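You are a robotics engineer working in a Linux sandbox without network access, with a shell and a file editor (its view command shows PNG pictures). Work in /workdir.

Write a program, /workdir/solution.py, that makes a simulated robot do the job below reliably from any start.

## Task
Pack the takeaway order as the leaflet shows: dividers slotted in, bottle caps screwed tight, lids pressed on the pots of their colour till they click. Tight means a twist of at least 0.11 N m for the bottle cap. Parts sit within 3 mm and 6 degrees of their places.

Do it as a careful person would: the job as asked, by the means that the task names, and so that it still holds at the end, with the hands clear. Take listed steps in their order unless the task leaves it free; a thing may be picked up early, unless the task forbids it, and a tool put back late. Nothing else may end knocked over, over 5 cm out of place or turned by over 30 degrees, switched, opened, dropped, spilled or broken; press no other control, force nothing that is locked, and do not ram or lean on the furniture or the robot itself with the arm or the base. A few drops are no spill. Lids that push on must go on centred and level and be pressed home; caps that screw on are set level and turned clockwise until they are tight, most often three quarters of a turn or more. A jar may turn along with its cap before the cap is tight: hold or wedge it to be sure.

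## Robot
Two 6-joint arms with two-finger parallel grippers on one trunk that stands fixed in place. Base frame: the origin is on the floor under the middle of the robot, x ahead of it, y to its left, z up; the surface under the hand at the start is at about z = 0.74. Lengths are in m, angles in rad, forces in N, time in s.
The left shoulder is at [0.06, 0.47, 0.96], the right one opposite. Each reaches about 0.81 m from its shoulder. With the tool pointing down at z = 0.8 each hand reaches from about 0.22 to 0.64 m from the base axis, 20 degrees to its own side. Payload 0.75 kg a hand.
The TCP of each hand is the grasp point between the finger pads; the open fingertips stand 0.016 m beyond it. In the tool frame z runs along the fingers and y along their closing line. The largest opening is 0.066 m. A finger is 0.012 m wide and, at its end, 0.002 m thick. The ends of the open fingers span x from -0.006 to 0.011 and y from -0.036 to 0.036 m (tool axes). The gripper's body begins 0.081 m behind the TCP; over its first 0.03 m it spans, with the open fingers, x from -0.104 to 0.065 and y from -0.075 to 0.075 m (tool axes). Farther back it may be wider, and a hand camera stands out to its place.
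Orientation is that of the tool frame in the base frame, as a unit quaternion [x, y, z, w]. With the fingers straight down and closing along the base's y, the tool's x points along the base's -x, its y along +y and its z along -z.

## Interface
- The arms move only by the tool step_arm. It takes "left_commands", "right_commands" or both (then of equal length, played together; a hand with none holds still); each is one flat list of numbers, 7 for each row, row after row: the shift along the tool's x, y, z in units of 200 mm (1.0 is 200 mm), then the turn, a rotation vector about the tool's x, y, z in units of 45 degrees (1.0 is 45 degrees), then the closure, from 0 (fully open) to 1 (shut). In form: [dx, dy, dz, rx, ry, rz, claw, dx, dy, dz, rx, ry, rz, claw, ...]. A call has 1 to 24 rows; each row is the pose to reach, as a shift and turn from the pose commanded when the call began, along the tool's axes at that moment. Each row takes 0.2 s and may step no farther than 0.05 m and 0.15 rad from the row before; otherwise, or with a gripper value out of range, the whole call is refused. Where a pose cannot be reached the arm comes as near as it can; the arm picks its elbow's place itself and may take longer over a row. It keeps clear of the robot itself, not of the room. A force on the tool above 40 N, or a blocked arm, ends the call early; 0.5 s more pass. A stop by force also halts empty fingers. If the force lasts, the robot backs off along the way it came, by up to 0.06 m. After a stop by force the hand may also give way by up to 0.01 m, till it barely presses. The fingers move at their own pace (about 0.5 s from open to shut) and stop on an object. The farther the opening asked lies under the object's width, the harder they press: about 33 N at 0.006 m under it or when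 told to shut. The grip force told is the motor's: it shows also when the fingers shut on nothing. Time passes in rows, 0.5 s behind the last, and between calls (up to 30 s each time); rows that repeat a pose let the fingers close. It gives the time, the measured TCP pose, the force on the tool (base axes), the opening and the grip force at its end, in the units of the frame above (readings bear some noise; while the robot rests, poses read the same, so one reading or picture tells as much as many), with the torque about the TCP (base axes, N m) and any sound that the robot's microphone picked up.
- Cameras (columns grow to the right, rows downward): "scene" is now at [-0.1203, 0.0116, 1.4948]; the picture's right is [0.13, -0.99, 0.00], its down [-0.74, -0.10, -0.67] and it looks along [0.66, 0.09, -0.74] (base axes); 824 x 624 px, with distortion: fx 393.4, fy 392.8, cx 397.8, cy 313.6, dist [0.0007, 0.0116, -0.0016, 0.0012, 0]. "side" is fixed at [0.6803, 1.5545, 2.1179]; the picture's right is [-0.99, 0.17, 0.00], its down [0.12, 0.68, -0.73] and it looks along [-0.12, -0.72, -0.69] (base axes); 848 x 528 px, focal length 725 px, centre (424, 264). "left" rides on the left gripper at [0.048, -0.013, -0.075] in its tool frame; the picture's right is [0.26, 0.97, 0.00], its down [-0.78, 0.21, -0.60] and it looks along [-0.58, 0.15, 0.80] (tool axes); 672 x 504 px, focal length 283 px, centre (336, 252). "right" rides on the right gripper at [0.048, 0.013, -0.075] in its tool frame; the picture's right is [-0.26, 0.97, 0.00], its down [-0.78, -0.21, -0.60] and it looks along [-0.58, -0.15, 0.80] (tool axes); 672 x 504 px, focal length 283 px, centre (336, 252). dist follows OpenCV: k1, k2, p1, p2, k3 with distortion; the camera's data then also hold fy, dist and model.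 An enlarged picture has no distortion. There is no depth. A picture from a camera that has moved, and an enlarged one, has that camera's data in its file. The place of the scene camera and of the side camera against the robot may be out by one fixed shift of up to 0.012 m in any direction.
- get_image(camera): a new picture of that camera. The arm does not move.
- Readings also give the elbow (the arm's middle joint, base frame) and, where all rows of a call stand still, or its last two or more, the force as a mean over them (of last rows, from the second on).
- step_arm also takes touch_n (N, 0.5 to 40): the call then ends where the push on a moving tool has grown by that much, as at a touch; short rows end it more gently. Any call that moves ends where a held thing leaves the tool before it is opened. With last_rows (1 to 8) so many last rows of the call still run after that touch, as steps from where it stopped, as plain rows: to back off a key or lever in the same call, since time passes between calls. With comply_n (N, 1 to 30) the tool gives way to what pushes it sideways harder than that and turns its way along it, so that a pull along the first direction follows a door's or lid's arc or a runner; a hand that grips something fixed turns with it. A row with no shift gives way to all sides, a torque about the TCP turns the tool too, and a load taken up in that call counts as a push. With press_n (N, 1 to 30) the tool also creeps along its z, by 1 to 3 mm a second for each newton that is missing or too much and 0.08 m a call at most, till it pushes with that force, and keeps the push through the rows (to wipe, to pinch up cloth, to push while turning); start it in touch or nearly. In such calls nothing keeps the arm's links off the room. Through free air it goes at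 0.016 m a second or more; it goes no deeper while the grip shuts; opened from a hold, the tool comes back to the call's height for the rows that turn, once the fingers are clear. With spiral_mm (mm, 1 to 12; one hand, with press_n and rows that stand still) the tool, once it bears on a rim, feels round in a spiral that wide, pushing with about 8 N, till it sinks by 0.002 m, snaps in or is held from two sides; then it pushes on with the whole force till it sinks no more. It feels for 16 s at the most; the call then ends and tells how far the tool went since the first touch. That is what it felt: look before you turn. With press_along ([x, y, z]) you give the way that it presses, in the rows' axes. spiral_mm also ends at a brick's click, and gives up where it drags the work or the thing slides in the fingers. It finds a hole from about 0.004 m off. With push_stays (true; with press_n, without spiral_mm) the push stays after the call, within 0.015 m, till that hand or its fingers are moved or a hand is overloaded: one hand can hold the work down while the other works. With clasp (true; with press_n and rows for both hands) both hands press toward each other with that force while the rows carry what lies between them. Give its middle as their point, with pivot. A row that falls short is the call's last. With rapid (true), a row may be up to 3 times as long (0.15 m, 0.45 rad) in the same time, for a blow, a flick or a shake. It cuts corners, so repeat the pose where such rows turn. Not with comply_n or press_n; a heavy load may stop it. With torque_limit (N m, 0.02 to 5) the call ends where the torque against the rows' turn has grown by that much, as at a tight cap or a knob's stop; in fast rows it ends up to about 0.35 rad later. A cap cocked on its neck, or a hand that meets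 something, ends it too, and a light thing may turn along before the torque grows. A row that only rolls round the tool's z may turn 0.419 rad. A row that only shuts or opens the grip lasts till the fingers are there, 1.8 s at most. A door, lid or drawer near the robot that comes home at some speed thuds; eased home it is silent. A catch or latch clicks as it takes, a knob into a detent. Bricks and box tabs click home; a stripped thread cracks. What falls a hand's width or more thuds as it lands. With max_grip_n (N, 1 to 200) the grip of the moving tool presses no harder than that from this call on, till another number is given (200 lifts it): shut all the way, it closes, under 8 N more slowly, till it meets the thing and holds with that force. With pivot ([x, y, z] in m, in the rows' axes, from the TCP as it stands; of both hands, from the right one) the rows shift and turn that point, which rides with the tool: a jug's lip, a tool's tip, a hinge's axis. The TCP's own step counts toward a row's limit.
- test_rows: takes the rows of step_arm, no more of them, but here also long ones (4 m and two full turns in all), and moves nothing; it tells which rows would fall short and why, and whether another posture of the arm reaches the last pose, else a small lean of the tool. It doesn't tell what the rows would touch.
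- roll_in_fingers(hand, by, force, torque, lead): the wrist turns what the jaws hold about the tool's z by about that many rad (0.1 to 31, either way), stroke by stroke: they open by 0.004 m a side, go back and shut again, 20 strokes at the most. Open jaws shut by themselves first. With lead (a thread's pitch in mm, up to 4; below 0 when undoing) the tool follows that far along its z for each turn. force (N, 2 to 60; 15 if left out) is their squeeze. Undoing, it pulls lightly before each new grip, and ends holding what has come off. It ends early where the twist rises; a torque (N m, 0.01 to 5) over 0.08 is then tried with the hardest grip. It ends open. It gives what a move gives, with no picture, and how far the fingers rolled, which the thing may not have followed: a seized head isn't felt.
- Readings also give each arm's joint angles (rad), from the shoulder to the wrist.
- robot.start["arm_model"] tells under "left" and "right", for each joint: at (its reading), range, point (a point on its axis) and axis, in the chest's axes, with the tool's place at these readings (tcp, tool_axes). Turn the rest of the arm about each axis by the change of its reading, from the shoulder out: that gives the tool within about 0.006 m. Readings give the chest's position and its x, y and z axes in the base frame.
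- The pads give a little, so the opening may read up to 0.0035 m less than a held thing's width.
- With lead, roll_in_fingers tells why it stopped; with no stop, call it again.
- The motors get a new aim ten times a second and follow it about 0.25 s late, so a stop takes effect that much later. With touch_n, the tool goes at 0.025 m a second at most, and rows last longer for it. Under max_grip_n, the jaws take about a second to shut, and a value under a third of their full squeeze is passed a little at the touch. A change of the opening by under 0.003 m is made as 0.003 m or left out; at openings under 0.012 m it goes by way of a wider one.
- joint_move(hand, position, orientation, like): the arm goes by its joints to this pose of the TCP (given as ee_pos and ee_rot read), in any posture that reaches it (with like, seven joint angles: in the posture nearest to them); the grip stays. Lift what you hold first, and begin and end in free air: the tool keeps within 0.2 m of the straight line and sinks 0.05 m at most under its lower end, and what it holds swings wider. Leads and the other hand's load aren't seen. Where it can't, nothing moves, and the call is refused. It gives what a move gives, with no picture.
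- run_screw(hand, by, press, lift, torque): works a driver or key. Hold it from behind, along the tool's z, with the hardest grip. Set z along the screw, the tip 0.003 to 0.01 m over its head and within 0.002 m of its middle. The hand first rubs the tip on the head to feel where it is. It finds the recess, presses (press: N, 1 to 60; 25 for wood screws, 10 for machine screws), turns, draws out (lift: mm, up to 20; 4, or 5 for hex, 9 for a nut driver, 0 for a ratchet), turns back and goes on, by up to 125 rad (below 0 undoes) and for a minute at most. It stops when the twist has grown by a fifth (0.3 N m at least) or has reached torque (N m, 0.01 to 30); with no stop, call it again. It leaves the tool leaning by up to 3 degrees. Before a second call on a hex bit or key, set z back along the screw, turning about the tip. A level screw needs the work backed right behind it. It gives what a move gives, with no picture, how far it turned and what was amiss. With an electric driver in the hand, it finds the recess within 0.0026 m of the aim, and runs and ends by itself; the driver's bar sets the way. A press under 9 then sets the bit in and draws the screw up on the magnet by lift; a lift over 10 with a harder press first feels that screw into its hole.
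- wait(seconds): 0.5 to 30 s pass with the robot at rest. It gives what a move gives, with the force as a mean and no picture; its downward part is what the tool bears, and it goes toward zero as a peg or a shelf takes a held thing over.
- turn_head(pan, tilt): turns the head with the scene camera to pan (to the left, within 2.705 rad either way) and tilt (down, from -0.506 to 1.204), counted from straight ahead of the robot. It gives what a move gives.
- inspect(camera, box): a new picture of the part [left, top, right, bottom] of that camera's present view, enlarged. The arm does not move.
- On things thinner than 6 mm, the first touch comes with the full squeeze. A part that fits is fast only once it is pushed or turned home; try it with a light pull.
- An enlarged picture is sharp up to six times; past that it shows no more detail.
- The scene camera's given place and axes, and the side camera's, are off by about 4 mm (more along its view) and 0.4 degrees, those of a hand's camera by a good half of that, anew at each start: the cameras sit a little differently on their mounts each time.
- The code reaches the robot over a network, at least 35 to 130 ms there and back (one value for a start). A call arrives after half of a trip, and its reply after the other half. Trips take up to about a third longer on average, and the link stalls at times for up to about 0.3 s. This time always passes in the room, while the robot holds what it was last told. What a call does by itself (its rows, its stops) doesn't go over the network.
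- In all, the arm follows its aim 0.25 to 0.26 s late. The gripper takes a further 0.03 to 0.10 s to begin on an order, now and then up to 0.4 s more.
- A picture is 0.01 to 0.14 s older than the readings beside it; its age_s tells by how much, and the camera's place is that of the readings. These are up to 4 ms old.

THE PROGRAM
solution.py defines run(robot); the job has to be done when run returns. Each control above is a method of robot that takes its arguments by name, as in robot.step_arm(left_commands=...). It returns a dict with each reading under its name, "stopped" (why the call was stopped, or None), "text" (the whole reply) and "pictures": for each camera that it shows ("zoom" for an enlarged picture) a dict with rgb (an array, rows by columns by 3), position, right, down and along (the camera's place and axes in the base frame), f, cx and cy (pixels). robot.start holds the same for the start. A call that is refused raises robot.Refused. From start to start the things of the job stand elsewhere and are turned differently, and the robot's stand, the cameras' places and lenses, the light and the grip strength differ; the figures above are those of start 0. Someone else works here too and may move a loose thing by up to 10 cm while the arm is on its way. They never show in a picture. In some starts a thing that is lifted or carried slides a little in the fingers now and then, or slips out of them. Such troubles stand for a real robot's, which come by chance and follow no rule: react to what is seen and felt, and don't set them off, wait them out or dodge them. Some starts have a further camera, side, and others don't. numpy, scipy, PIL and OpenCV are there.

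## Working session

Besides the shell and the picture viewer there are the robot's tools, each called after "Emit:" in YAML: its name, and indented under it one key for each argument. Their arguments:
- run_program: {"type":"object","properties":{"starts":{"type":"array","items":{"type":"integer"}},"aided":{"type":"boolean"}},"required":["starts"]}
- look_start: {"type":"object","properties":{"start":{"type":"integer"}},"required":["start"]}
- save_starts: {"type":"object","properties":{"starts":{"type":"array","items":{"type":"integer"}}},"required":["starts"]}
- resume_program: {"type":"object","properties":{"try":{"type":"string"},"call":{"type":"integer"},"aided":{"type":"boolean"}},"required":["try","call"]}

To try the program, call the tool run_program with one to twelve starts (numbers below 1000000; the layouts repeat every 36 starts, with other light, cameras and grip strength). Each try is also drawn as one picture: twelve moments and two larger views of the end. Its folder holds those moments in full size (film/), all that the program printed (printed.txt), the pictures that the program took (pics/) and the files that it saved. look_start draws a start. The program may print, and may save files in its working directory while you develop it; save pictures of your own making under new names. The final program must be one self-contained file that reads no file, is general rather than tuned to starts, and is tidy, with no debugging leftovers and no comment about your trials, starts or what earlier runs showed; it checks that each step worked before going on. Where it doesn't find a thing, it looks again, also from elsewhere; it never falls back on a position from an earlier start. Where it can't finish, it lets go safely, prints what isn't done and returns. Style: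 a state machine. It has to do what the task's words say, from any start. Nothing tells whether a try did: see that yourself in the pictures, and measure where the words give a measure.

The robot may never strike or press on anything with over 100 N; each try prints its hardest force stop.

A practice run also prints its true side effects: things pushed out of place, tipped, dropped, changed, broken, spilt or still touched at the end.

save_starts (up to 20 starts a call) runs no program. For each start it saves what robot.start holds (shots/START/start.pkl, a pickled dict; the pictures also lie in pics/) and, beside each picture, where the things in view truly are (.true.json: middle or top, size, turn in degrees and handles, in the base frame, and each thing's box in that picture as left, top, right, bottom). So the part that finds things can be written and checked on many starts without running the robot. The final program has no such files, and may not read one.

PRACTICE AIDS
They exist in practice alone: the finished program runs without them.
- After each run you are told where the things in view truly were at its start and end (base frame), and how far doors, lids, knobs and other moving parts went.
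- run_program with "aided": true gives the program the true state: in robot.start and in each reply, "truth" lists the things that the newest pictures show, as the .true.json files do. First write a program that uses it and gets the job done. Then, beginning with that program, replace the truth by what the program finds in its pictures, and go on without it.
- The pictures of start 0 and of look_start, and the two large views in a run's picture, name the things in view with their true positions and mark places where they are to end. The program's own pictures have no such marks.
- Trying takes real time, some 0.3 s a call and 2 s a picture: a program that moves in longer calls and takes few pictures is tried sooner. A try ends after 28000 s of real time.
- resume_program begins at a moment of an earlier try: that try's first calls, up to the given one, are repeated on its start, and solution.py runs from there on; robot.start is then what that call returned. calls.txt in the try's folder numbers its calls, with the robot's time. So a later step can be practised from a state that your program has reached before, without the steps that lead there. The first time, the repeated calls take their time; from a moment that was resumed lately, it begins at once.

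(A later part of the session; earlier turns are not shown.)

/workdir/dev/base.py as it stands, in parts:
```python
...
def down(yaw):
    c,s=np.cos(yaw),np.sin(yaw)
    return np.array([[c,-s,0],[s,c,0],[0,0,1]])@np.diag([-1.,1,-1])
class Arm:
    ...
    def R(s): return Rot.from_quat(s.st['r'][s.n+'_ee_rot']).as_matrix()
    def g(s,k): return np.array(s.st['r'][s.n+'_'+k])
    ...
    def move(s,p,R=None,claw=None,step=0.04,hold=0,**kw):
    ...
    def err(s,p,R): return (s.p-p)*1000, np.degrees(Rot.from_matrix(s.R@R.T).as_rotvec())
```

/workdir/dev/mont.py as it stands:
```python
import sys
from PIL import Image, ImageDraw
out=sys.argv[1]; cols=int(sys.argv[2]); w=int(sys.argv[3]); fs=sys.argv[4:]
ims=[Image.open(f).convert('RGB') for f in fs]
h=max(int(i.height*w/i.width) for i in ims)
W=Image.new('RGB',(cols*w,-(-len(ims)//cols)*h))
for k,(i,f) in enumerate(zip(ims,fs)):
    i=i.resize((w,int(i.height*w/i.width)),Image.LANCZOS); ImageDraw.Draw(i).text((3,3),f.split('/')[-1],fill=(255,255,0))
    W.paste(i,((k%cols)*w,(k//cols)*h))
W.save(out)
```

View /tmp/a.png

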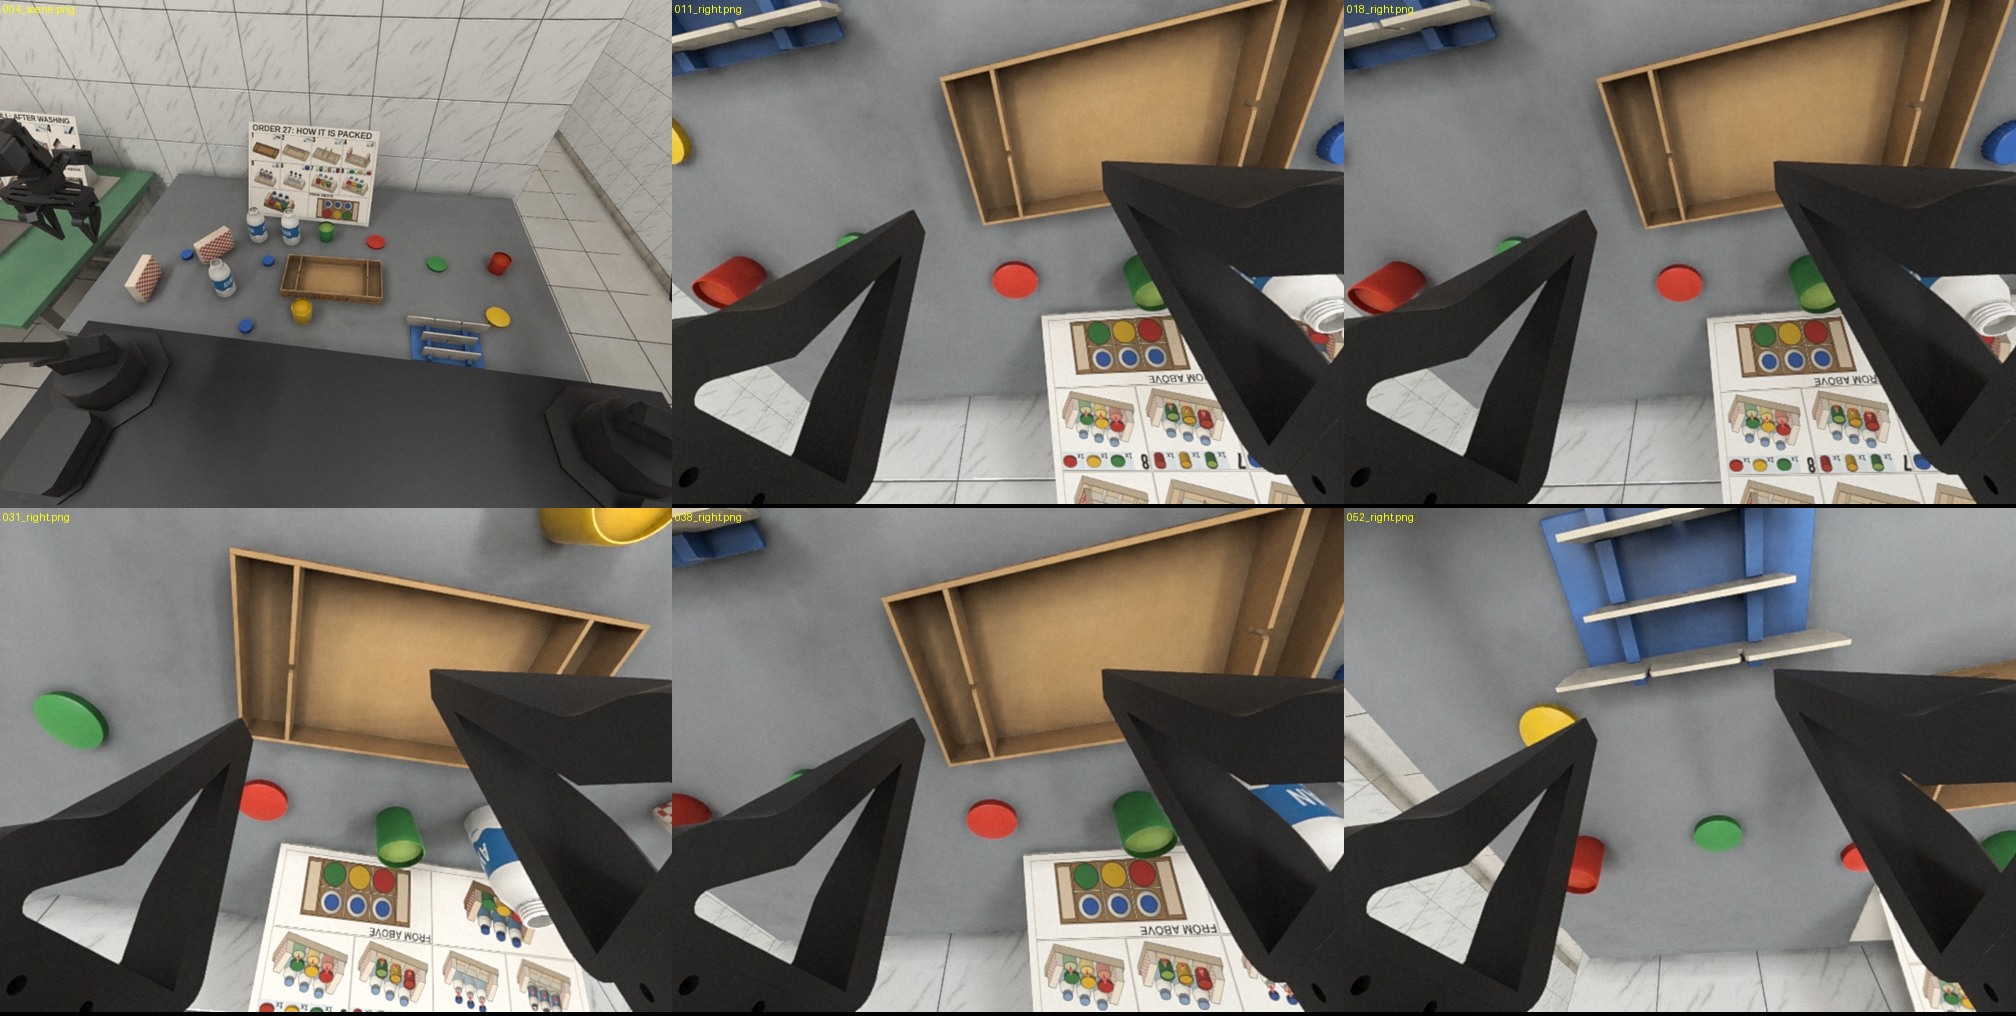

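```bash
cd /workdir; cat >> dev/base.py <<'E'
def proj(pic,X):
    d=np.asarray(X,float)-pic['position']
    x,y,z=d@pic['right'],d@pic['down'],d@pic['along']
    return np.stack([pic['cx']+pic['f']*x/z,pic['cy']+pic.get('fy',pic['f'])*y/z],-1)
class Exp:
    def __init__(s,robot):
        s.robot=robot; s.st={'r':robot.start}; s.L=Arm(robot,'left',s.st); s.R=Arm(robot,'right',s.st); s.log=[]; s.last=dict(robot.start['pictures'])
    def snap(s,cam,box=None,tag=''):
        r=s.robot.get_image(camera=cam) if box is None else s.robot.inspect(camera=cam,box=[int(round(b)) for b in box])
        pic=list(r['pictures'].values())[0]
        if box is None: s.last[cam]=pic
        s.log.append(dict(cam=cam,tag=tag,box=box,pic=pic,r={k:v for k,v in s.st['r'].items() if k!='pictures'},truth=r.get('truth')))
        return r
    def zoom(s,cam,X,z=6,tag=''):
        pic=s.last[cam]; u,v=proj(pic,X); H,W=pic['rgb'].shape[:2]
        u=np.clip(u,W/z/2,W-W/z/2); v=np.clip(v,H/z/2,H-H/z/2)
        return s.snap(cam,[u-W/z/2,v-H/z/2,u+W/z/2,v+H/z/2],tag)
    def save(s): pickle.dump(s.log,open('log.pkl','wb'))
def tilted(yaw,az,th):
    return Rot.from_rotvec(th*np.array([np.sin(az),-np.cos(az),0])).as_matrix()@down(yaw)
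E
cat dev/base.py > solution.py; cat >> solution.py <<'E'
def run(robot):
    e=Exp(robot); L,R=e.L,e.R
    L.move([0.25,0.55,1.05]); R.move([0.25,-0.55,1.05])
    e.snap('scene')
    for X,t in [([0.432,0.064,0.757],'carrier'),([0.28,-0.237,0.766],'rack'),([0.365,0.361,0.8],'bottle'),([0.255,0.269,0.747],'cap'),([0.306,0.13,0.766],'pot'),([0.494,0.432,0.78],'toast')]:
        e.zoom('scene',X,6,t); e.zoom('side',X,6,t)
    e.zoom('scene',[0.72,0.13,0.88],4.5,'leaflet')
    # gripper
    p=np.array([0.35,0.2,0.98])
    for yaw in (0,np.pi/2,np.pi):
        Rm=down(-yaw)
        L.move(p,Rm); L.move(p,Rm)
        e.zoom('scene',p+[0,0,0.09],2.2,'grip'); e.zoom('side',p+[0,0,0.09],3.5,'grip')
        e.zoom('scene',p+[0,0,0.02],6,'tip'); e.zoom('side',p+[0,0,0.02],6,'tip')
    L.move(p,down(0))
    p=np.array([0.43,0.064,0.86])
    L.move(p+[0,0,0.1]);
    for c in (0,0.25,0.5,0.75,1):
        L.move(p,down(0),claw=c,hold=3); print(c,L.g('grip_width'),L.g('grip_force'))
        e.snap('left',tag='claw')
    L.move(p,down(0),claw=0,hold=3)
    # poses above the carrier
    rng=np.random.default_rng(0)
    for k in range(16):
        p=np.array([0.40,0.10,0.90])+rng.uniform(-1,1,3)*[0.06,0.06,0.01]
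        Rm=tilted(rng.uniform(-2.2,1.2) if k%2 else rng.uniform(-0.5,0.5),rng.uniform(-2,0.3),rng.uniform(0,0.6))
        r=L.move(p,Rm);r=L.move(p,Rm); print(*L.err(p,Rm),r['stopped'])
        e.snap('left',tag='pose')
    L.move(L.p+[0,0,0.08]); L.move([0.25,0.55,1.05],down(0))
    R.move([0.3,-0.2,0.95])
    for k in range(12):
        p=np.array([0.38,-0.03,0.90])+rng.uniform(-1,1,3)*[0.04,0.04,0.01]
        Rm=tilted(rng.uniform(-1.2,2.2) if k%2 else rng.uniform(-0.5,0.5),rng.uniform(0.3,1.6),rng.uniform(0.2,0.6))
        r=R.move(p,Rm);r=R.move(p,Rm); print(*R.err(p,Rm),r['stopped'])
        e.snap('right',tag='pose')
    R.move([0.31,-0.237,0.85],down(0));R.move([0.31,-0.237,0.85],down(0))
    e.snap('right',tag='rack')
    R.move([0.36,-0.237,0.83],down(np.pi));R.move([0.36,-0.237,0.80],down(np.pi))
    e.snap('right',tag='rack')
    e.save()
E
```

```text
(no output)
```

Emit:
run_program:
  starts: [0]
  aided: true

```text
start 0: the program ran to its end; ended at 132 s after 140 calls; force stops 0; side effects: none; picture: runs/004_start0/film.png
truly, at the start (base frame, m): takeaway carrier middle [0.432, 0.064, 0.757], turned -88.0 degrees; long divider middle [0.316, -0.237, 0.766], turned -90.0 degrees; short divider middle [0.236, -0.236, 0.766], turned -90.0 degrees; short divider middle [0.276, -0.236, 0.766], turned -90.0 degrees; ayran bottle middle [0.584, 0.324, 0.8], turned 28.0 degrees; ayran bottle middle [0.587, 0.215, 0.8], turned -137.0 degrees; ayran bottle middle [0.365, 0.361, 0.8], turned 178.0 degrees; relish pot middle [0.541, -0.413, 0.766], turned 166.0 degrees; mustard pot middle [0.306, 0.13, 0.766], turned 0.0 degrees; herb dip pot middle [0.61, 0.105, 0.766], turned 36.0 degrees; wrapped toast middle [0.494,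 0.432, 0.78], turned 145.0 degrees; wrapped toast middle [0.347, 0.581, 0.78], turned -175.0 degrees; bottle cap middle [0.255, 0.269, 0.747], turned 109.0 degrees; bottle cap middle [0.482, 0.267, 0.747], turned -45.0 degrees; bottle cap middle [0.473, 0.523, 0.747], turned -158.0 degrees; red pot lid middle [0.607, -0.056, 0.745], turned 24.0 degrees
truly, at the end (base frame, m): takeaway carrier middle [0.432, 0.064, 0.757], turned -88.0 degrees; long divider middle [0.316, -0.237, 0.766], turned -90.0 degrees; short divider middle [0.236, -0.236, 0.766], turned -90.0 degrees; short divider middle [0.276, -0.236, 0.766], turned -90.0 degrees; ayran bottle middle [0.584, 0.324, 0.8], turned 28.0 degrees; ayran bottle middle [0.587, 0.215, 0.8], turned -137.0 degrees; ayran bottle middle [0.365, 0.361, 0.8], turned 178.0 degrees; relish pot middle [0.541, -0.413, 0.766], turned 166.0 degrees; mustard pot middle [0.306, 0.13, 0.766], turned 0.0 degrees; herb dip pot middle [0.61, 0.105, 0.766], turned 36.0 degrees; wrapped toast middle [0.494, 0.432, 0.78], turned 145.0 degrees; wrapped toast middle [0.347, 0.581, 0.78], turned -175.0 degrees; bottle cap middle [0.255, 0.269, 0.747], turned 109.0 degrees; bottle cap middle [0.482, 0.267, 0.747], turned -45.0 degrees; bottle cap middle [0.473, 0.523, 0.747], turned -158.0 degrees; red pot lid middle [0.607, -0.056, 0.745], turned 24.0 degrees
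0 0.0661 0.0
0.25 0.0501 0.1
0.5 0.033 0.1
0.75 0.0171 0.0
1 0.0 25.6
[  9.9646 -11.6744  65.7805] [-44.441   10.8385 157.6044] None
[ 10.9037 -67.1396  54.2275] [ 0.2149 -1.7442 79.6881] None
[-20.0885  14.5697  50.7069] [-26.3096   3.9497 151.9477] None
[-0.5654 -0.7225 -0.0664] [ 0.0623 -0.0203 -0.0619] None
[-0.5462  0.8587 -0.3442] [-0.2383  0.1714  0.0977] None
[ 1.3864 -0.5706  1.4981] [-0.1228 -0.0757  0.0331] None
[-1.9002  0.8615 -0.4809] [-0.0499 -0.3914 -0.3643] None
[ 0.384   1.2507 -1.4324] [-0.2254  0.4312  0.448 ] None
[-0.4818  0.4827  0.258 ] [ 0.1794  0.0227 -0.5787] None
[ 0.266   0.0665 -1.2068] [ 0.1155 -0.2507 -0.0007] None
[-0.2462 -1.4216  0.3849] [-0.2913  0.2543  0.0112] None
[0.4581 0.7464 1.4978] [-0.397  -0.3813 -0.1079] None
[0.2547 0.2491 1.3021] [-0.3607  0.4607  0.6393] None
[ 0.5268 -0.9054 -0.1546] [-0.0605 -0.1344 -0.0248] None
[-0.2587  0.062  -1.1229] [0.1888 0.4684 0.1037] None
[-0.2909  0.5489  1.5059] [-0.0598 -0.0958  0.0998] None
[ 2.5989  2.5897 -5.6987] [-0.1767 -0.2088 -0.0054] None
[-1.3504  0.5176 -1.0226] [0.2127 0.0711 0.1644] None
[-0.1409  1.5395  5.1125] [ 0.6069 -0.1966 -0.3213] None
[ 0.4639 -0.2207  0.0179] [-0.1552  0.1098  0.2342] None
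[ 0.4552  0.0761 -0.6212] [-0.0225 -0.0736  0.1353] None
[-1.6495  1.3304  1.4089] [0.3486 0.0573 0.3025] None
[0.4231 0.4619 0.2316] [0.3091 0.0182 0.066 ] None
[ 1.6738 -0.1524 -2.9522] [-0.2678  0.01    0.3425] None
[ 1.5792 -1.3967  0.3387] [ 0.1065 -0.0609 -0.4756] None
[-0.3964 -0.5037  1.3274] [-0.0099 -0.1979  0.0551] None
[-1.3041 -1.6454 -0.1956] [-0.0562  0.233  -0.2354] None
[3.892  0.783  1.1862] [ 0.3503 -0.5659 -0.0174] None
```

```bash
cd /workdir; d=$(ls -d runs/* | tail -1); ls $d/pics | grep png | tr '\n' ' '
```

```text
000_left.png 000_right.png 000_scene.png 000_side.png 004_scene.png 005_zoom.png 006_zoom.png 007_zoom.png 008_zoom.png 009_zoom.png 010_zoom.png 011_zoom.png 012_zoom.png 013_zoom.png 014_zoom.png 015_zoom.png 016_zoom.png 017_zoom.png 021_zoom.png 022_zoom.png 023_zoom.png 024_zoom.png 027_zoom.png 028_zoom.png 029_zoom.png 030_zoom.png 034_zoom.png 035_zoom.png 036_zoom.png 037_zoom.png 042_left.png 044_left.png 047_left.png 049_left.png 051_left.png 056_left.png 059_left.png 062_left.png 066_left.png 070_left.png 073_left.png 077_left.png 080_left.png 084_left.png 087_left.png 091_left.png 095_left.png 098_left.png 102_left.png 105_left.png 109_left.png 117_right.png 120_right.png 124_right.png 127_right.png 131_right.png 134_right.png 137_right.png 141_right.png 144_right.png 148_right.png 151_right.png 154_right.png 158_right.png 162_right.png 
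```

```bash
cd /workdir/runs/004_start0/pics; python3 ../../../dev/mont.py /tmp/a.png 3 660 005_zoom.png 006_zoom.png 009_zoom.png 011_zoom.png 013_zoom.png 015_zoom.png; python3 ../../../dev/mont.py /tmp/b.png 4 500 021_zoom.png 022_zoom.png 023_zoom.png 024_zoom.png 027_zoom.png 028_zoom.png 029_zoom.png 030_zoom.png 034_zoom.png 035_zoom.png 036_zoom.png 037_zoom.png;  python3 ../../../dev/mont.py /tmp/c.png 3 660 042_left.png 047_left.png 051_left.png 158_right.png 162_right.png 017_zoom.png
```

```text
(no output)
```

View /tmp/a.png

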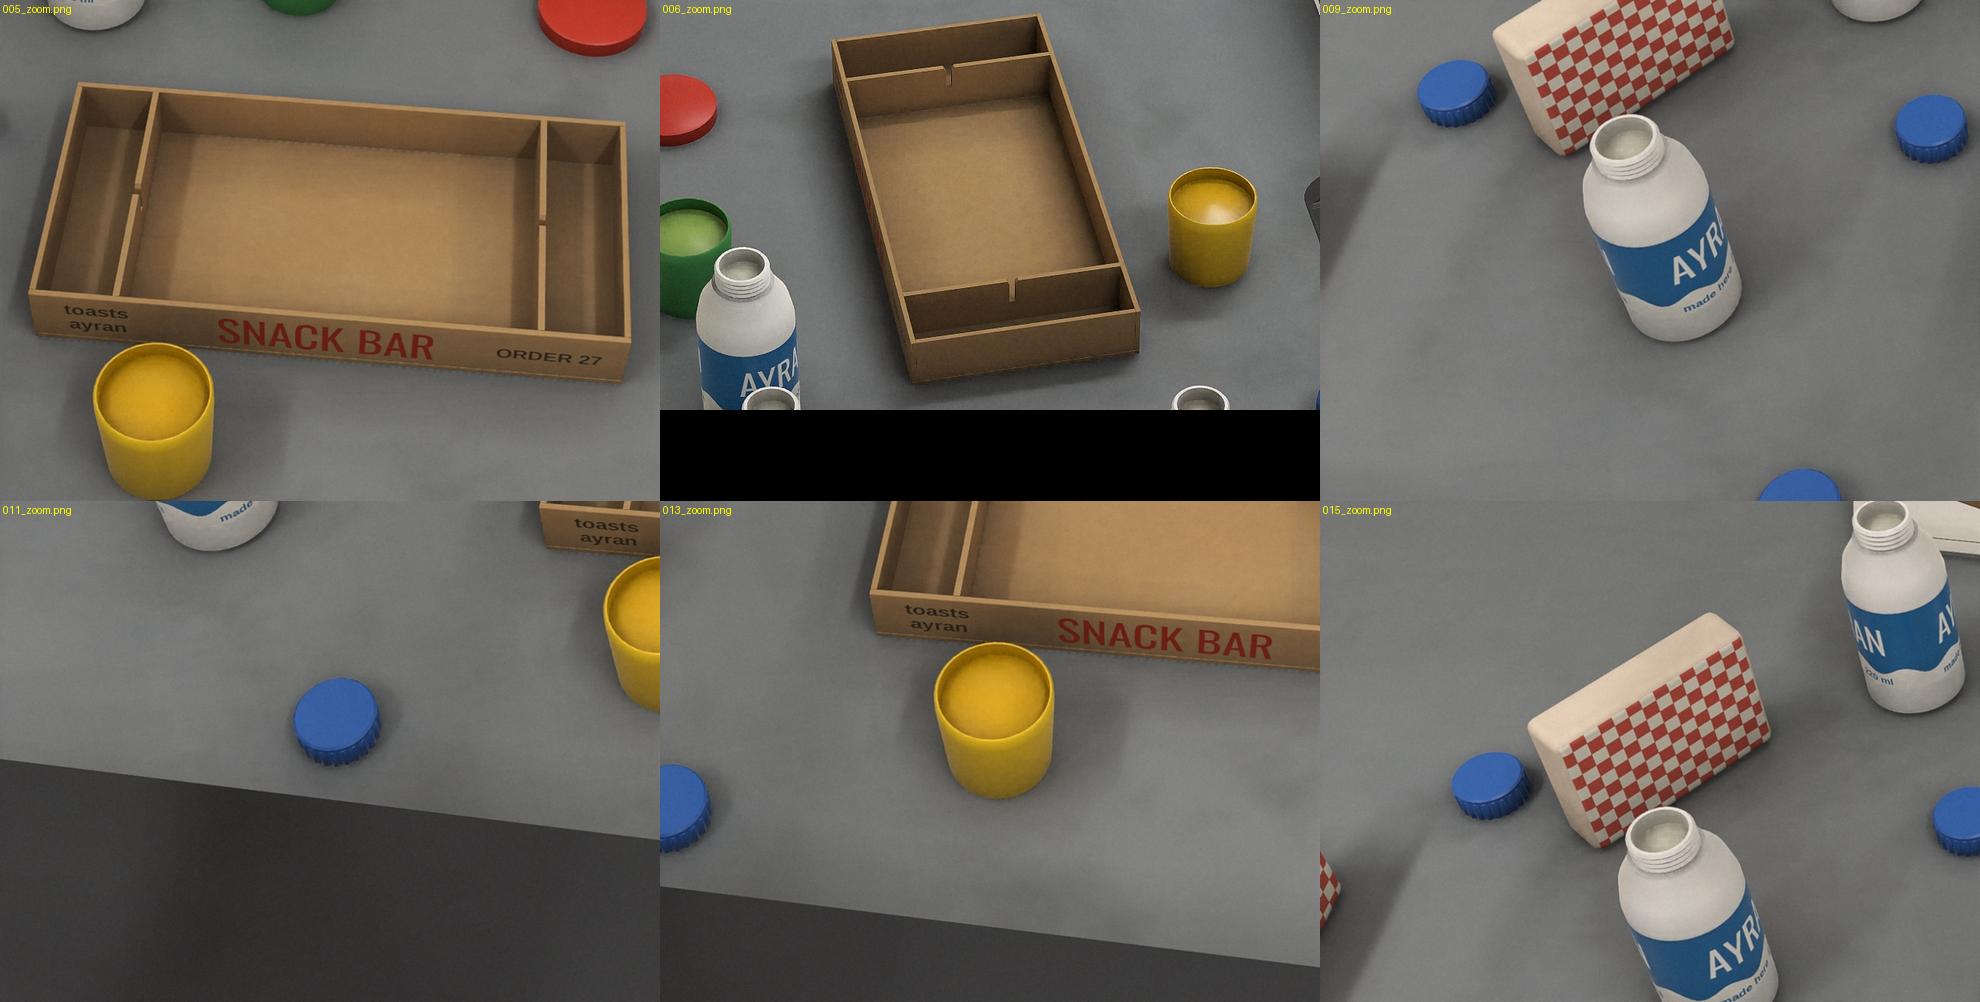

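View /tmp/b.png

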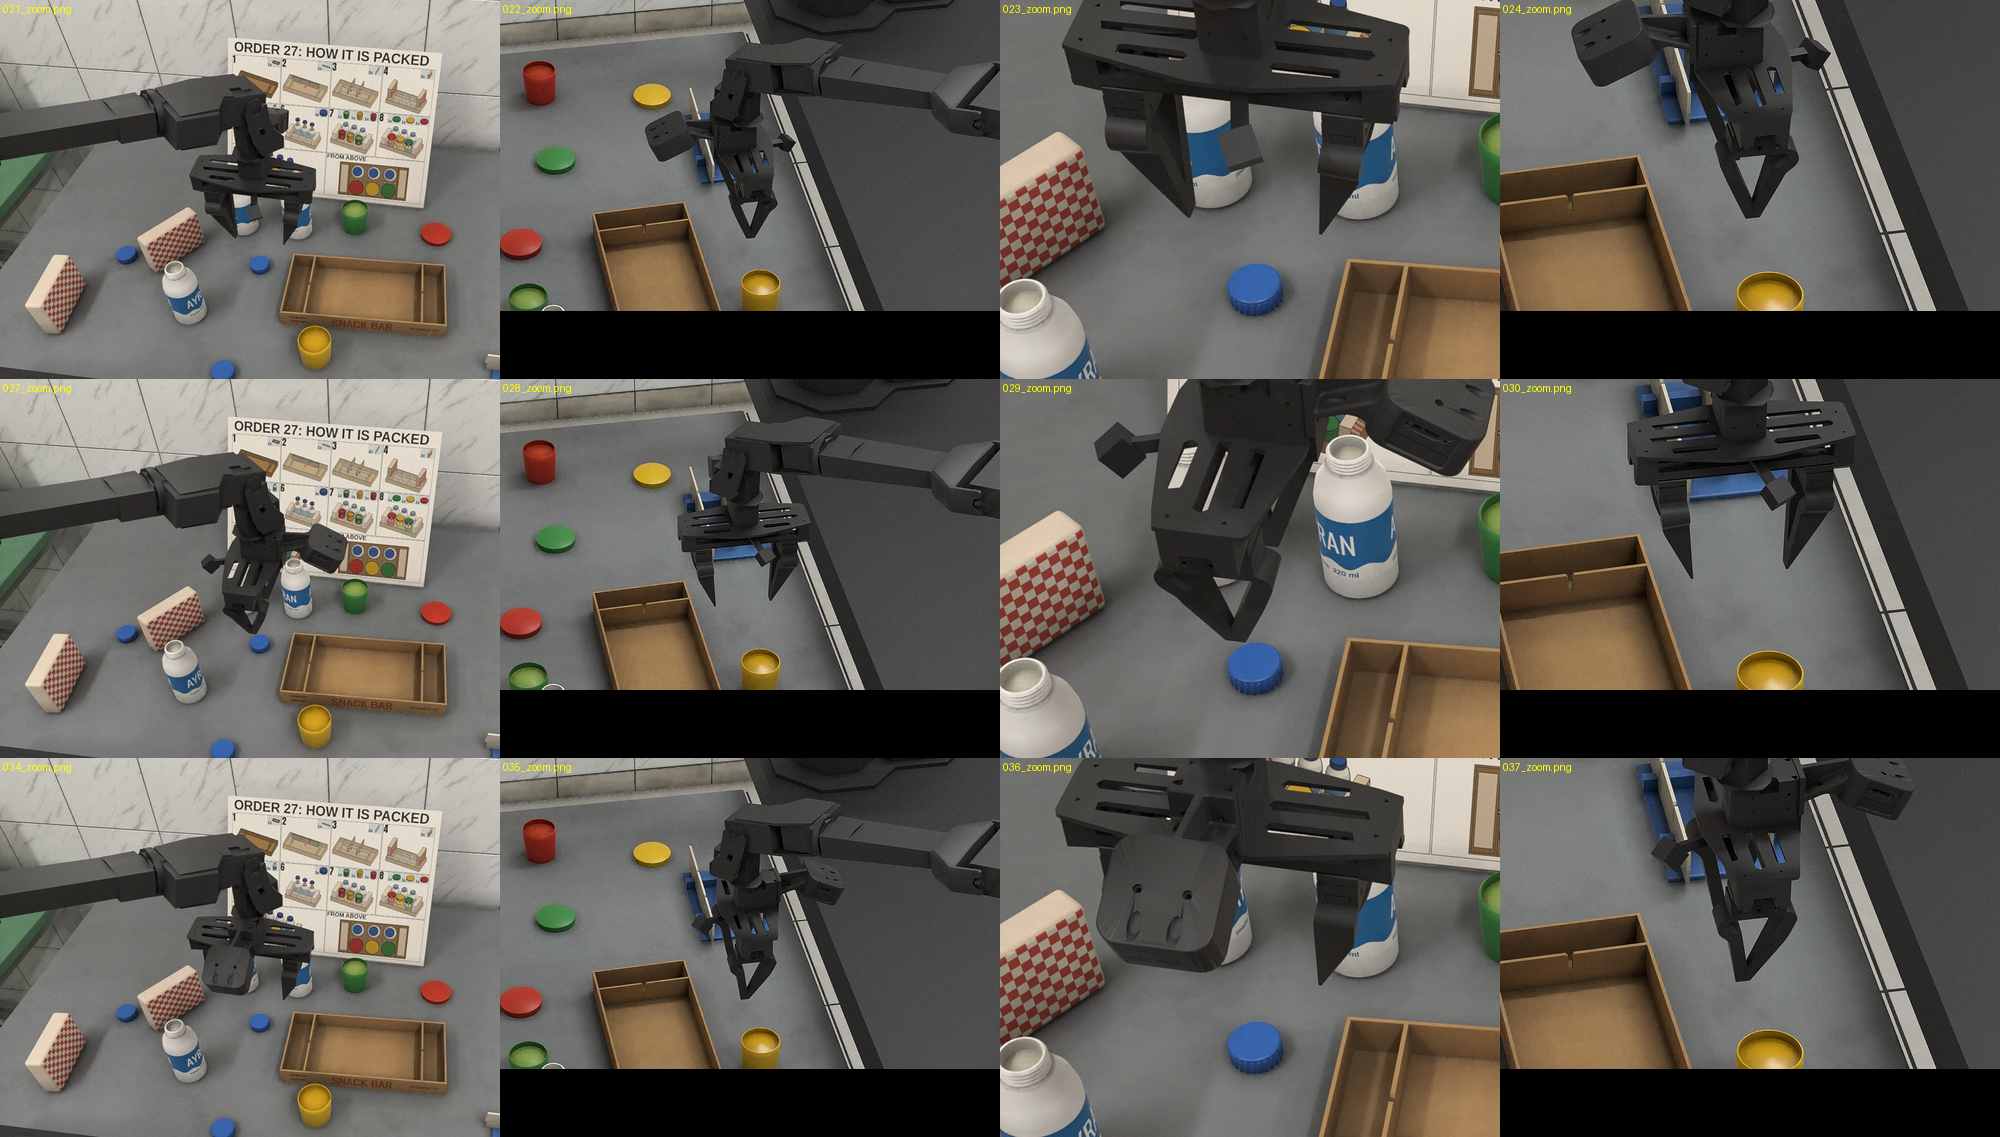

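View /tmp/c.png

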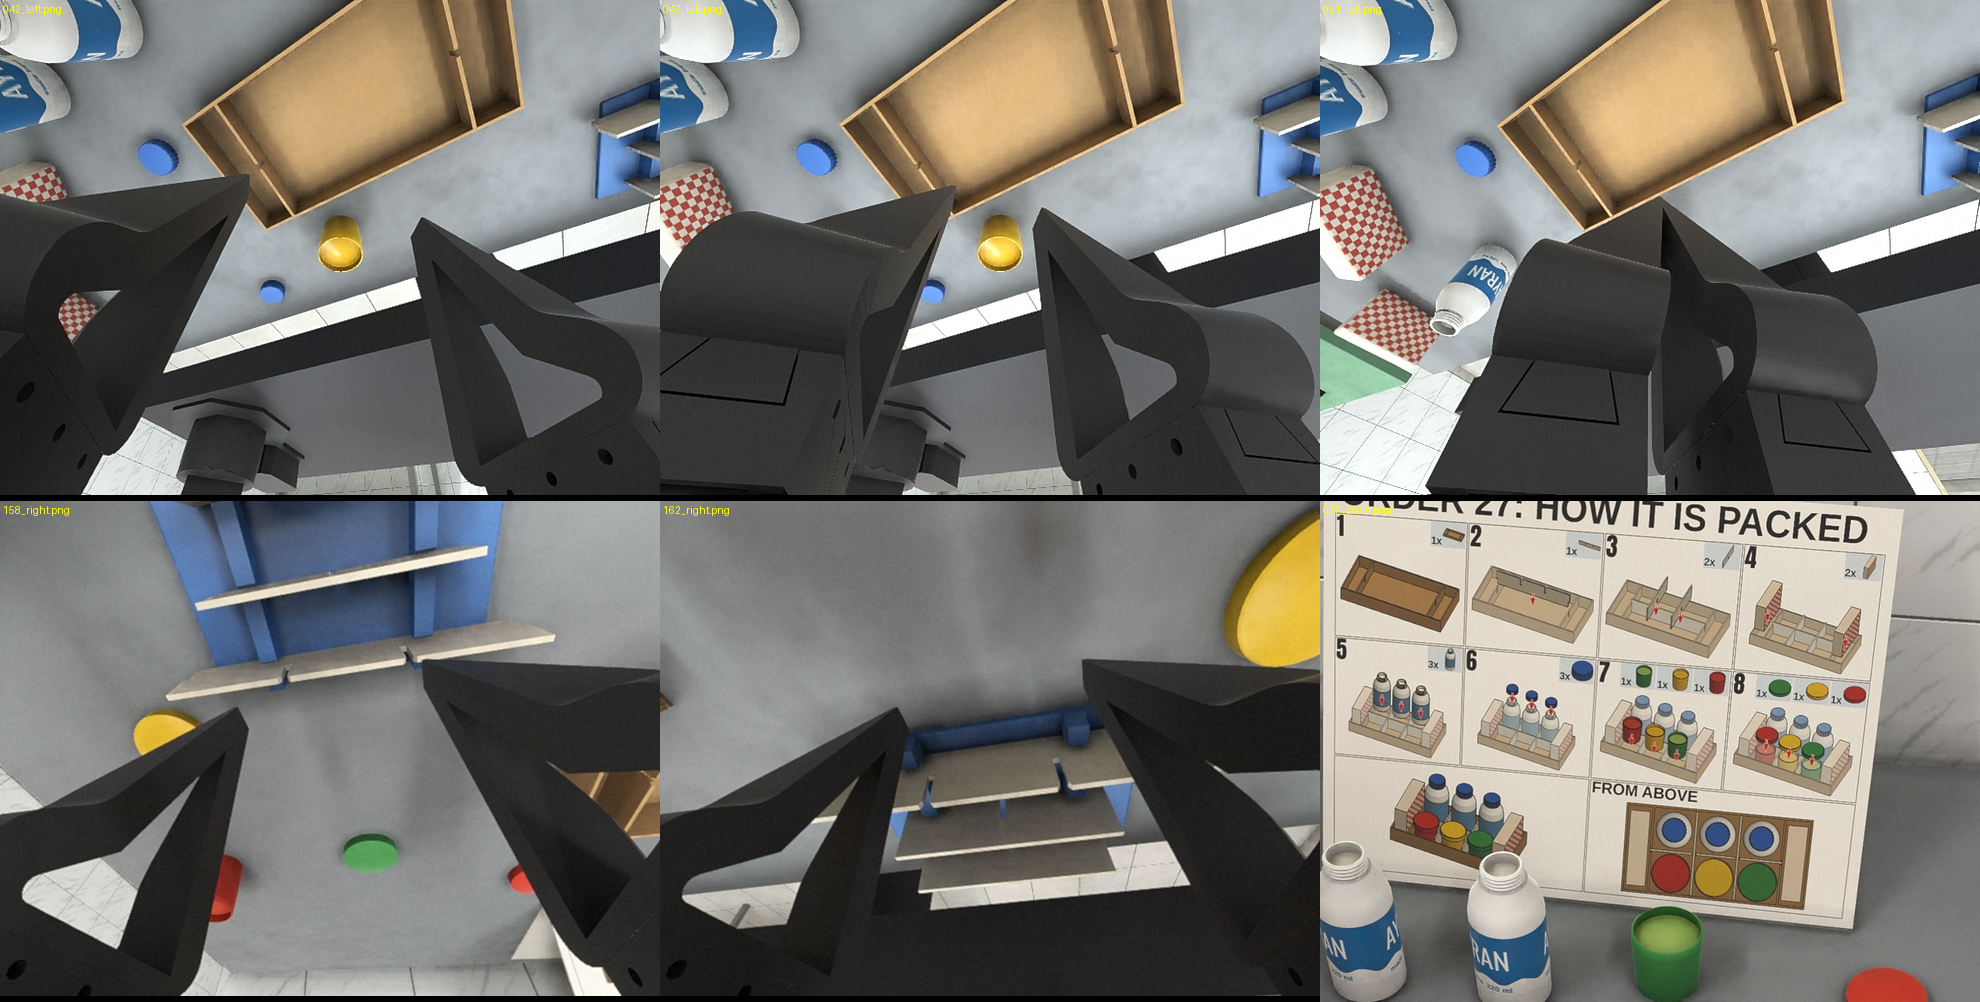

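```bash
cd /workdir; cat > dev/vis0.py <<'E'
import numpy as np, cv2, pickle
from scipy.spatial.transform import Rotation as Rot
from scipy.optimize import least_squares
np.set_printoptions(precision=4, suppress=True, linewidth=200)
def T(R=np.eye(3),p=(0,0,0)):
    M=np.eye(4); M[:3,:3]=R; M[:3,3]=p; return M
def rz(a): return Rot.from_rotvec([0,0,a]).as_matrix()
def tw(x): return T(Rot.from_rotvec(x[3:]).as_matrix(),x[:3])
def untw(M): return np.r_[M[:3,3],Rot.from_matrix(M[:3,:3]).as_rotvec()]
inv=np.linalg.inv
def ap(M,X): return np.asarray(X)@M[:3,:3].T+M[:3,3]
def camT(pic):
    R=np.stack([pic['right'],pic['down'],pic['along']],1); u,_,v=np.linalg.svd(R)
    return T(u@v,pic['position'])
def pr(pic,Xc): return np.stack([pic['cx']+pic['f']*Xc[...,0]/Xc[...,2],pic['cy']+pic['f']*Xc[...,1]/Xc[...,2]],-1)
def hit_boxes(o,X,boxes,eps=3e-4):
    d=o-X; d=np.where(np.abs(d)<1e-9,1e-9,d); hid=np.zeros(len(X),bool)
    for lo,hi in boxes:
        a=(np.array(lo)+eps-X)/d; b=(np.array(hi)-eps-X)/d
        t0=np.minimum(a,b).max(1); t1=np.maximum(a,b).min(1)
        hid|=(t0<t1)&(t1>0)&(t0<1)
    return hid
def carrier(g):
    Lx,Ly,H,w,xi,wi=g
    E=[]
    def seg(a,b,n,k):
        for t in np.linspace(0.04,0.96,k): E.append(np.r_[np.array(a)*(1-t)+np.array(b)*t,np.array(b)-a,n])
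    for s in (1,-1):
        seg([-Lx,s*Ly,H],[Lx,s*Ly,H],[0,-s,0],40)
        seg([-xi,s*(Ly-w),H],[xi,s*(Ly-w),H],[0,s,0],30)
        seg([s*Lx,-Ly,H],[s*Lx,Ly,H],[-s,0,0],25)
        seg([s*(Lx-w),-Ly+w,H],[s*(Lx-w),Ly-w,H],[s,0,0],25)
        for u in (1,-1):
            seg([s*xi,u*0.006,H],[s*xi,u*(Ly-w),H],[s,0,0],10)
            seg([s*(xi+wi),u*0.006,H],[s*(xi+wi),u*(Ly-w),H],[-s,0,0],10)
    return np.array(E)
def sample(img,P):
    return cv2.remap(img,(P[...,0]-0.5).astype('f4'),(P[...,1]-0.5).astype('f4'),cv2.INTER_LINEAR,borderMode=cv2.BORDER_REPLICATE)
def normals(pic,M,E):
    p=pr(pic,ap(M,E[:,:3])); t=pr(pic,ap(M,E[:,:3]+1e-3*E[:,3:6]))-p; t/=np.linalg.norm(t,axis=1)[:,None]
    n=np.c_[-t[:,1],t[:,0]]; i=pr(pic,ap(M,E[:,:3]+1e-4*E[:,6:9]))-p
    return p,t,n*np.sign((n*i).sum(1))[:,None]
def search(pic,ch,M,E,r):
    p,t,n=normals(pic,M,E); s=np.arange(-r-1,r+1.01,0.5)
    prof=np.mean([sample(ch,p[:,None]+s[None,:,None]*n[:,None]+k*t[:,None]) for k in (-2,-1,0,1,2)],0)
    g=prof[:,2:]-prof[:,:-2]; s=s[1:-1]
    k=np.clip(np.argmax(g*np.exp(-0.5*(s/r)**2),1),1,len(s)-2); i=np.arange(len(p))
    a,b,c=g[i,k-1],g[i,k],g[i,k+1]; off=s[k]+0.5*np.clip(0.5*(a-c)/np.minimum(a-2*b+c,-1e-6),-1,1)
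    H,W=ch.shape; lum=cv2.erode(pic['rgb'].max(2),np.ones((5,5))).astype('f4')
    ok=(b>4)&(p[:,0]>4)&(p[:,0]<W-4)&(p[:,1]>4)&(p[:,1]<H-4)&(ap(M,E[:,:3])[:,2]>0.02)&(sample(ch,(p+(off[:,None]+1.5)*n)[:,None])[:,0]>100)
    return p+off[:,None]*n,n,ok
def chan(pic):
    im=pic['rgb'].astype('f4'); return cv2.GaussianBlur(im[...,0]+0.5*(im[...,0]-im[...,2]),(0,0),0.7)
def coarse(pic,ch,M,E,R=40):
    gx=cv2.Sobel(cv2.GaussianBlur(ch,(0,0),1.5),cv2.CV_32F,1,0)/8; gy=cv2.Sobel(cv2.GaussianBlur(ch,(0,0),1.5),cv2.CV_32F,0,1)/8
    best=(-1,)
    for roll in np.radians([-6,-4,-2,0,2,4,6]):
      for sc in (0.94,0.97,1,1.03,1.06):
        M1=T(rz(roll))@M; M1=M1.copy(); M1[:3,3]*=sc
        p,t,n=normals(pic,M1,E[::3]); d=np.stack(np.meshgrid(np.arange(-R,R+1,2),np.arange(-R,R+1,2)),-1).reshape(-1,2)
        P=p[None]+d[:,None]; v=sample(gx,P)*n[:,0]+sample(gy,P)*n[:,1]
        H,W=ch.shape; v=np.clip(v,0,8)*((P[...,0]>0)&(P[...,0]<W)&(P[...,1]>0)&(P[...,1]<H))
        sc_=v.sum(1); k=sc_.argmax()
        if sc_[k]>best[0]: best=(sc_[k],T(Rot.from_rotvec([-d[k,1]/pic['f'],d[k,0]/pic['f'],0]).as_matrix())@M1)
    return best[1]
def fit(pic,M,E,rs=(14,10,7,5,3,2,2)):
    ch=chan(pic)
    for r in rs:
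        q,n,ok=search(pic,ch,M,E,r)
        f=lambda x:np.r_[((pr(pic,ap(M@tw(x),E[ok,:3]))-q[ok])*n[ok]).sum(1),x*10]
        s=least_squares(f,np.zeros(6),loss='cauchy',f_scale=max(0.3,r/6),x_scale=0.01); M=M@tw(s.x)
    res=s.fun[:-6]
    return M,(q,n,ok),np.median(np.abs(res)),(np.abs(res)<1).sum()
def draw(pic,M,E,ok=None):
    im=pic['rgb'].copy()
    for k,p in enumerate(pr(pic,ap(M,E[:,:3]))):
        if np.abs(p).max()<2000: cv2.circle(im,(int((p[0]-.5)*16),int((p[1]-.5)*16)),12,(0,255,0) if ok is None or ok[k] else (255,0,0),-1,cv2.LINE_AA,4)
    return im
E
cat > /tmp/f.py <<'E'
import sys; sys.path.insert(0,'dev')
from vis0 import *
from PIL import Image
log=pickle.load(open('runs/004_start0/log.pkl','rb'))
g=np.array([0.138,0.0665,0.034,0.003,0.096,0.003]); E=carrier(g)
W=T(rz(np.radians(-88)),[0.432,0.064,0.74])
out=[];ims=[]
for k,l in enumerate(log):
    if l['tag'] not in('pose','carrier','claw'): continue
    pic=l['pic']; M0=inv(camT(pic))@W
    M=coarse(pic,chan(pic),M0,E,50); M,m,med,n=fit(pic,M,E)
    C=W@inv(M); C0=camT(pic)
    d=(C[:3,3]-C0[:3,3])*1000; w=np.degrees(Rot.from_matrix(C[:3,:3]@C0[:3,:3].T).as_rotvec())
    print(k,l['cam'],round(med,2),n,d.round(1),w.round(2),l['r'].get(l['cam']+'_joint angles'))
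    out.append((k,M,med,n)); ims.append(draw(pic,M,E,m[2]))
pickle.dump(out,open('/tmp/fit4.pkl','wb'))
Wd=Image.new('RGB',(336*6,252*6))
for k,i in enumerate(ims): Wd.paste(Image.fromarray(i).resize((336,252)),((k%6)*336,(k//6)*252))
Wd.save('/tmp/a.png')
E
python3 /tmp/f.py
```

```text
1 scene 0.13 320 [-11.9  -1.3 -10.9] [ 0.14 -0.21  0.14] None
2 side 0.15 320 [-13.3   1.3  -7.6] [0.11 0.03 0.33] None
26 left 0.08 254 [ 6.5 -0.3  0.9] [ 2.26 -0.47  0.79] [0.833, 0.752, 0.0, 0.728, -0.012, 1.649, -3.051]
27 left 0.07 243 [ 6.8 -0.6  0.8] [ 2.27 -0.47  0.77] [0.833, 0.754, 0.0, 0.728, -0.012, 1.649, -3.053]
28 left 0.07 232 [ 6.9 -0.6  0.8] [ 2.3  -0.45  0.76] [0.836, 0.754, 0.0, 0.73, -0.012, 1.649, -3.053]
29 left 0.07 234 [ 6.7 -0.4  0.8] [ 2.27 -0.51  0.76] [0.836, 0.754, 0.0, 0.73, -0.012, 1.649, -3.054]
30 left 0.09 261 [ 6.4 -0.2  1.1] [ 2.22 -0.58  0.75] [0.843, 0.756, 0.0, 0.735, -0.017, 1.644, -3.056]
31 left 0.07 243 [ 6.6 -0.6  1. ] [ 2.29 -0.54  0.73] [0.848, 0.756, 0.0, 0.752, -0.021, 1.63, -3.061]
32 left 0.07 238 [ 6.9 -0.9  0.9] [ 2.29 -0.52  0.74] [0.855, 0.756, 0.0, 0.757, -0.03, 1.634, -3.06]
33 left 0.07 240 [ 6.6 -0.7  1. ] [ 2.26 -0.58  0.76] [0.86, 0.756, 0.0, 0.757, -0.035, 1.628, -3.06]
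34 left 0.15 213 [-0.9  5.9  0.9] [ 1.89 -0.65  0.02] [0.951, 0.365, 0.0, 1.705, -0.272, 0.747, -0.656]
35 left 0.07 191 [-2.  -5.  -1.2] [ 2.04 -0.46  0.19] [0.89, 0.415, 0.0, 1.553, -0.229, 0.836, 1.496]
36 left 0.07 224 [-3.5 -3.7 -0.5] [ 2.25 -0.37  0.08] [0.813, 0.548, 0.0, 1.346, -0.005, 1.061, 1.068]
37 left 0.08 283 [-4.3 -1.4 -0.1] [ 2.09 -0.24 -0.08] [0.773, 0.326, 0.0, 1.66, -0.023, 0.958, 0.634]
38 left 0.05 228 [-1.9 -5.   0.3] [ 2.09  0.1  -0.47] [0.738, 0.478, 0.0, 1.492, 0.323, 0.916, 1.408]
39 left 0.1 230 [-3.8 -0.3  0.5] [ 2.15 -0.58 -0.05] [0.862, 0.347, 0.0, 1.621, -0.031, 1.154, 0.604]
40 left 0.1 256 [-1.4 -4.4 -1. ] [ 2.26 -0.66  0.16] [0.904, 0.63, 0.0, 1.176, 0.014, 1.309, 1.408]
41 left 0.08 258 [-5.2 -2.1 -0.5] [ 2.06 -0.01 -0.48] [0.82, 0.443, 0.0, 1.576, 0.274, 0.782, 0.738]
42 left 0.15 258 [-0.1  5.9  0.2] [ 1.68 -0.34 -0.2 ] [0.883, 0.129, 0.0, 2.093, -0.438, 0.414, -0.602]
43 left 0.12 207 [-4.2 -1.8 -1.8] [ 1.82 -0.11 -0.2 ] [0.815, 0.168, 0.0, 2.044, -0.372, 0.374, 1.061]
44 left 0.06 173 [-5.4  0.4 -1.4] [ 1.9   0.1  -0.22] [0.757, 0.436, 0.0, 1.562, 0.019, 0.67, 0.234]
45 left 0.07 277 [-3.4 -3.4  0.9] [ 2.03  0.39 -0.73] [0.644, 0.367, 0.0, 1.67, 0.48, 0.958, 0.827]
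46 left 0.09 93 [ 1.6 -6.9 -0.6] [ 2.05 -0.69  0.42] [0.873, 0.443, 0.0, 1.634, -0.67, 0.913, 1.991]
47 right 0.15 232 [ 6.1 -6.8 -3. ] [-2.18 -0.23  4.68] [1.033, 0.595, 0.0, 1.25, -0.04, 1.005, 0.724]
48 right 0.17 225 [ 6.8 -6.1 -3.6] [-2.92 -1.29  3.99] [0.958, 0.536, 0.0, 1.466, -0.073, 0.567, 0.374]
49 right 0.12 255 [ 2.2 -8.  -4.3] [-1.33  0.01  4.96] [1.0, 0.557, 0.0, 1.288, 0.058, 1.086, 1.456]
50 right 0.11 161 [ 0.5 -5.7 -3.7] [-0.94  0.22  5.03] [0.871, 0.634, 0.0, 1.148, 0.124, 1.169, 1.805]
51 right 0.13 275 [ 4.8 -7.8 -3.6] [-2.29  0.04  4.63] [0.993, 0.489, 0.0, 1.412, -0.126, 0.965, 0.986]
52 right 0.17 213 [ 3.  -6.8 -4.5] [-1.89 -0.81  4.61] [0.841, 0.48, 0.0, 1.511, 0.141, 0.738, 0.97]
53 right 0.16 252 [ 3.6 -6.6 -4. ] [-1.3  -1.03  4.74] [0.831, 0.548, 0.0, 1.398, 0.312, 0.824, 0.747]
54 right 0.18 239 [ 7.1 -5.2 -1.8] [-1.04 -0.3   4.95] [0.826, 0.637, 0.0, 1.185, 0.154, 1.112, -0.054]
55 right 0.23 287 [ 6.5 -7.4 -3.9] [-3.   -1.01  4.04] [1.016, 0.501, 0.0, 1.522, -0.168, 0.597, 0.815]
56 right 0.14 225 [ 8.6 -5.5 -1.7] [-3.26 -0.78  3.95] [1.065, 0.374, 0.0, 1.712, -0.319, 0.634, 0.26]
57 right 0.14 156 [ 3.3 -6.8 -4. ] [-2.17  0.03  4.57] [0.866, 0.468, 0.0, 1.468, -0.031, 0.836, 1.326]
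58 right 0.16 218 [ 4.9 -7.7 -5.1] [-3.31 -0.76  3.91] [1.049, 0.522, 0.0, 1.436, -0.326, 0.689, 1.398]
```

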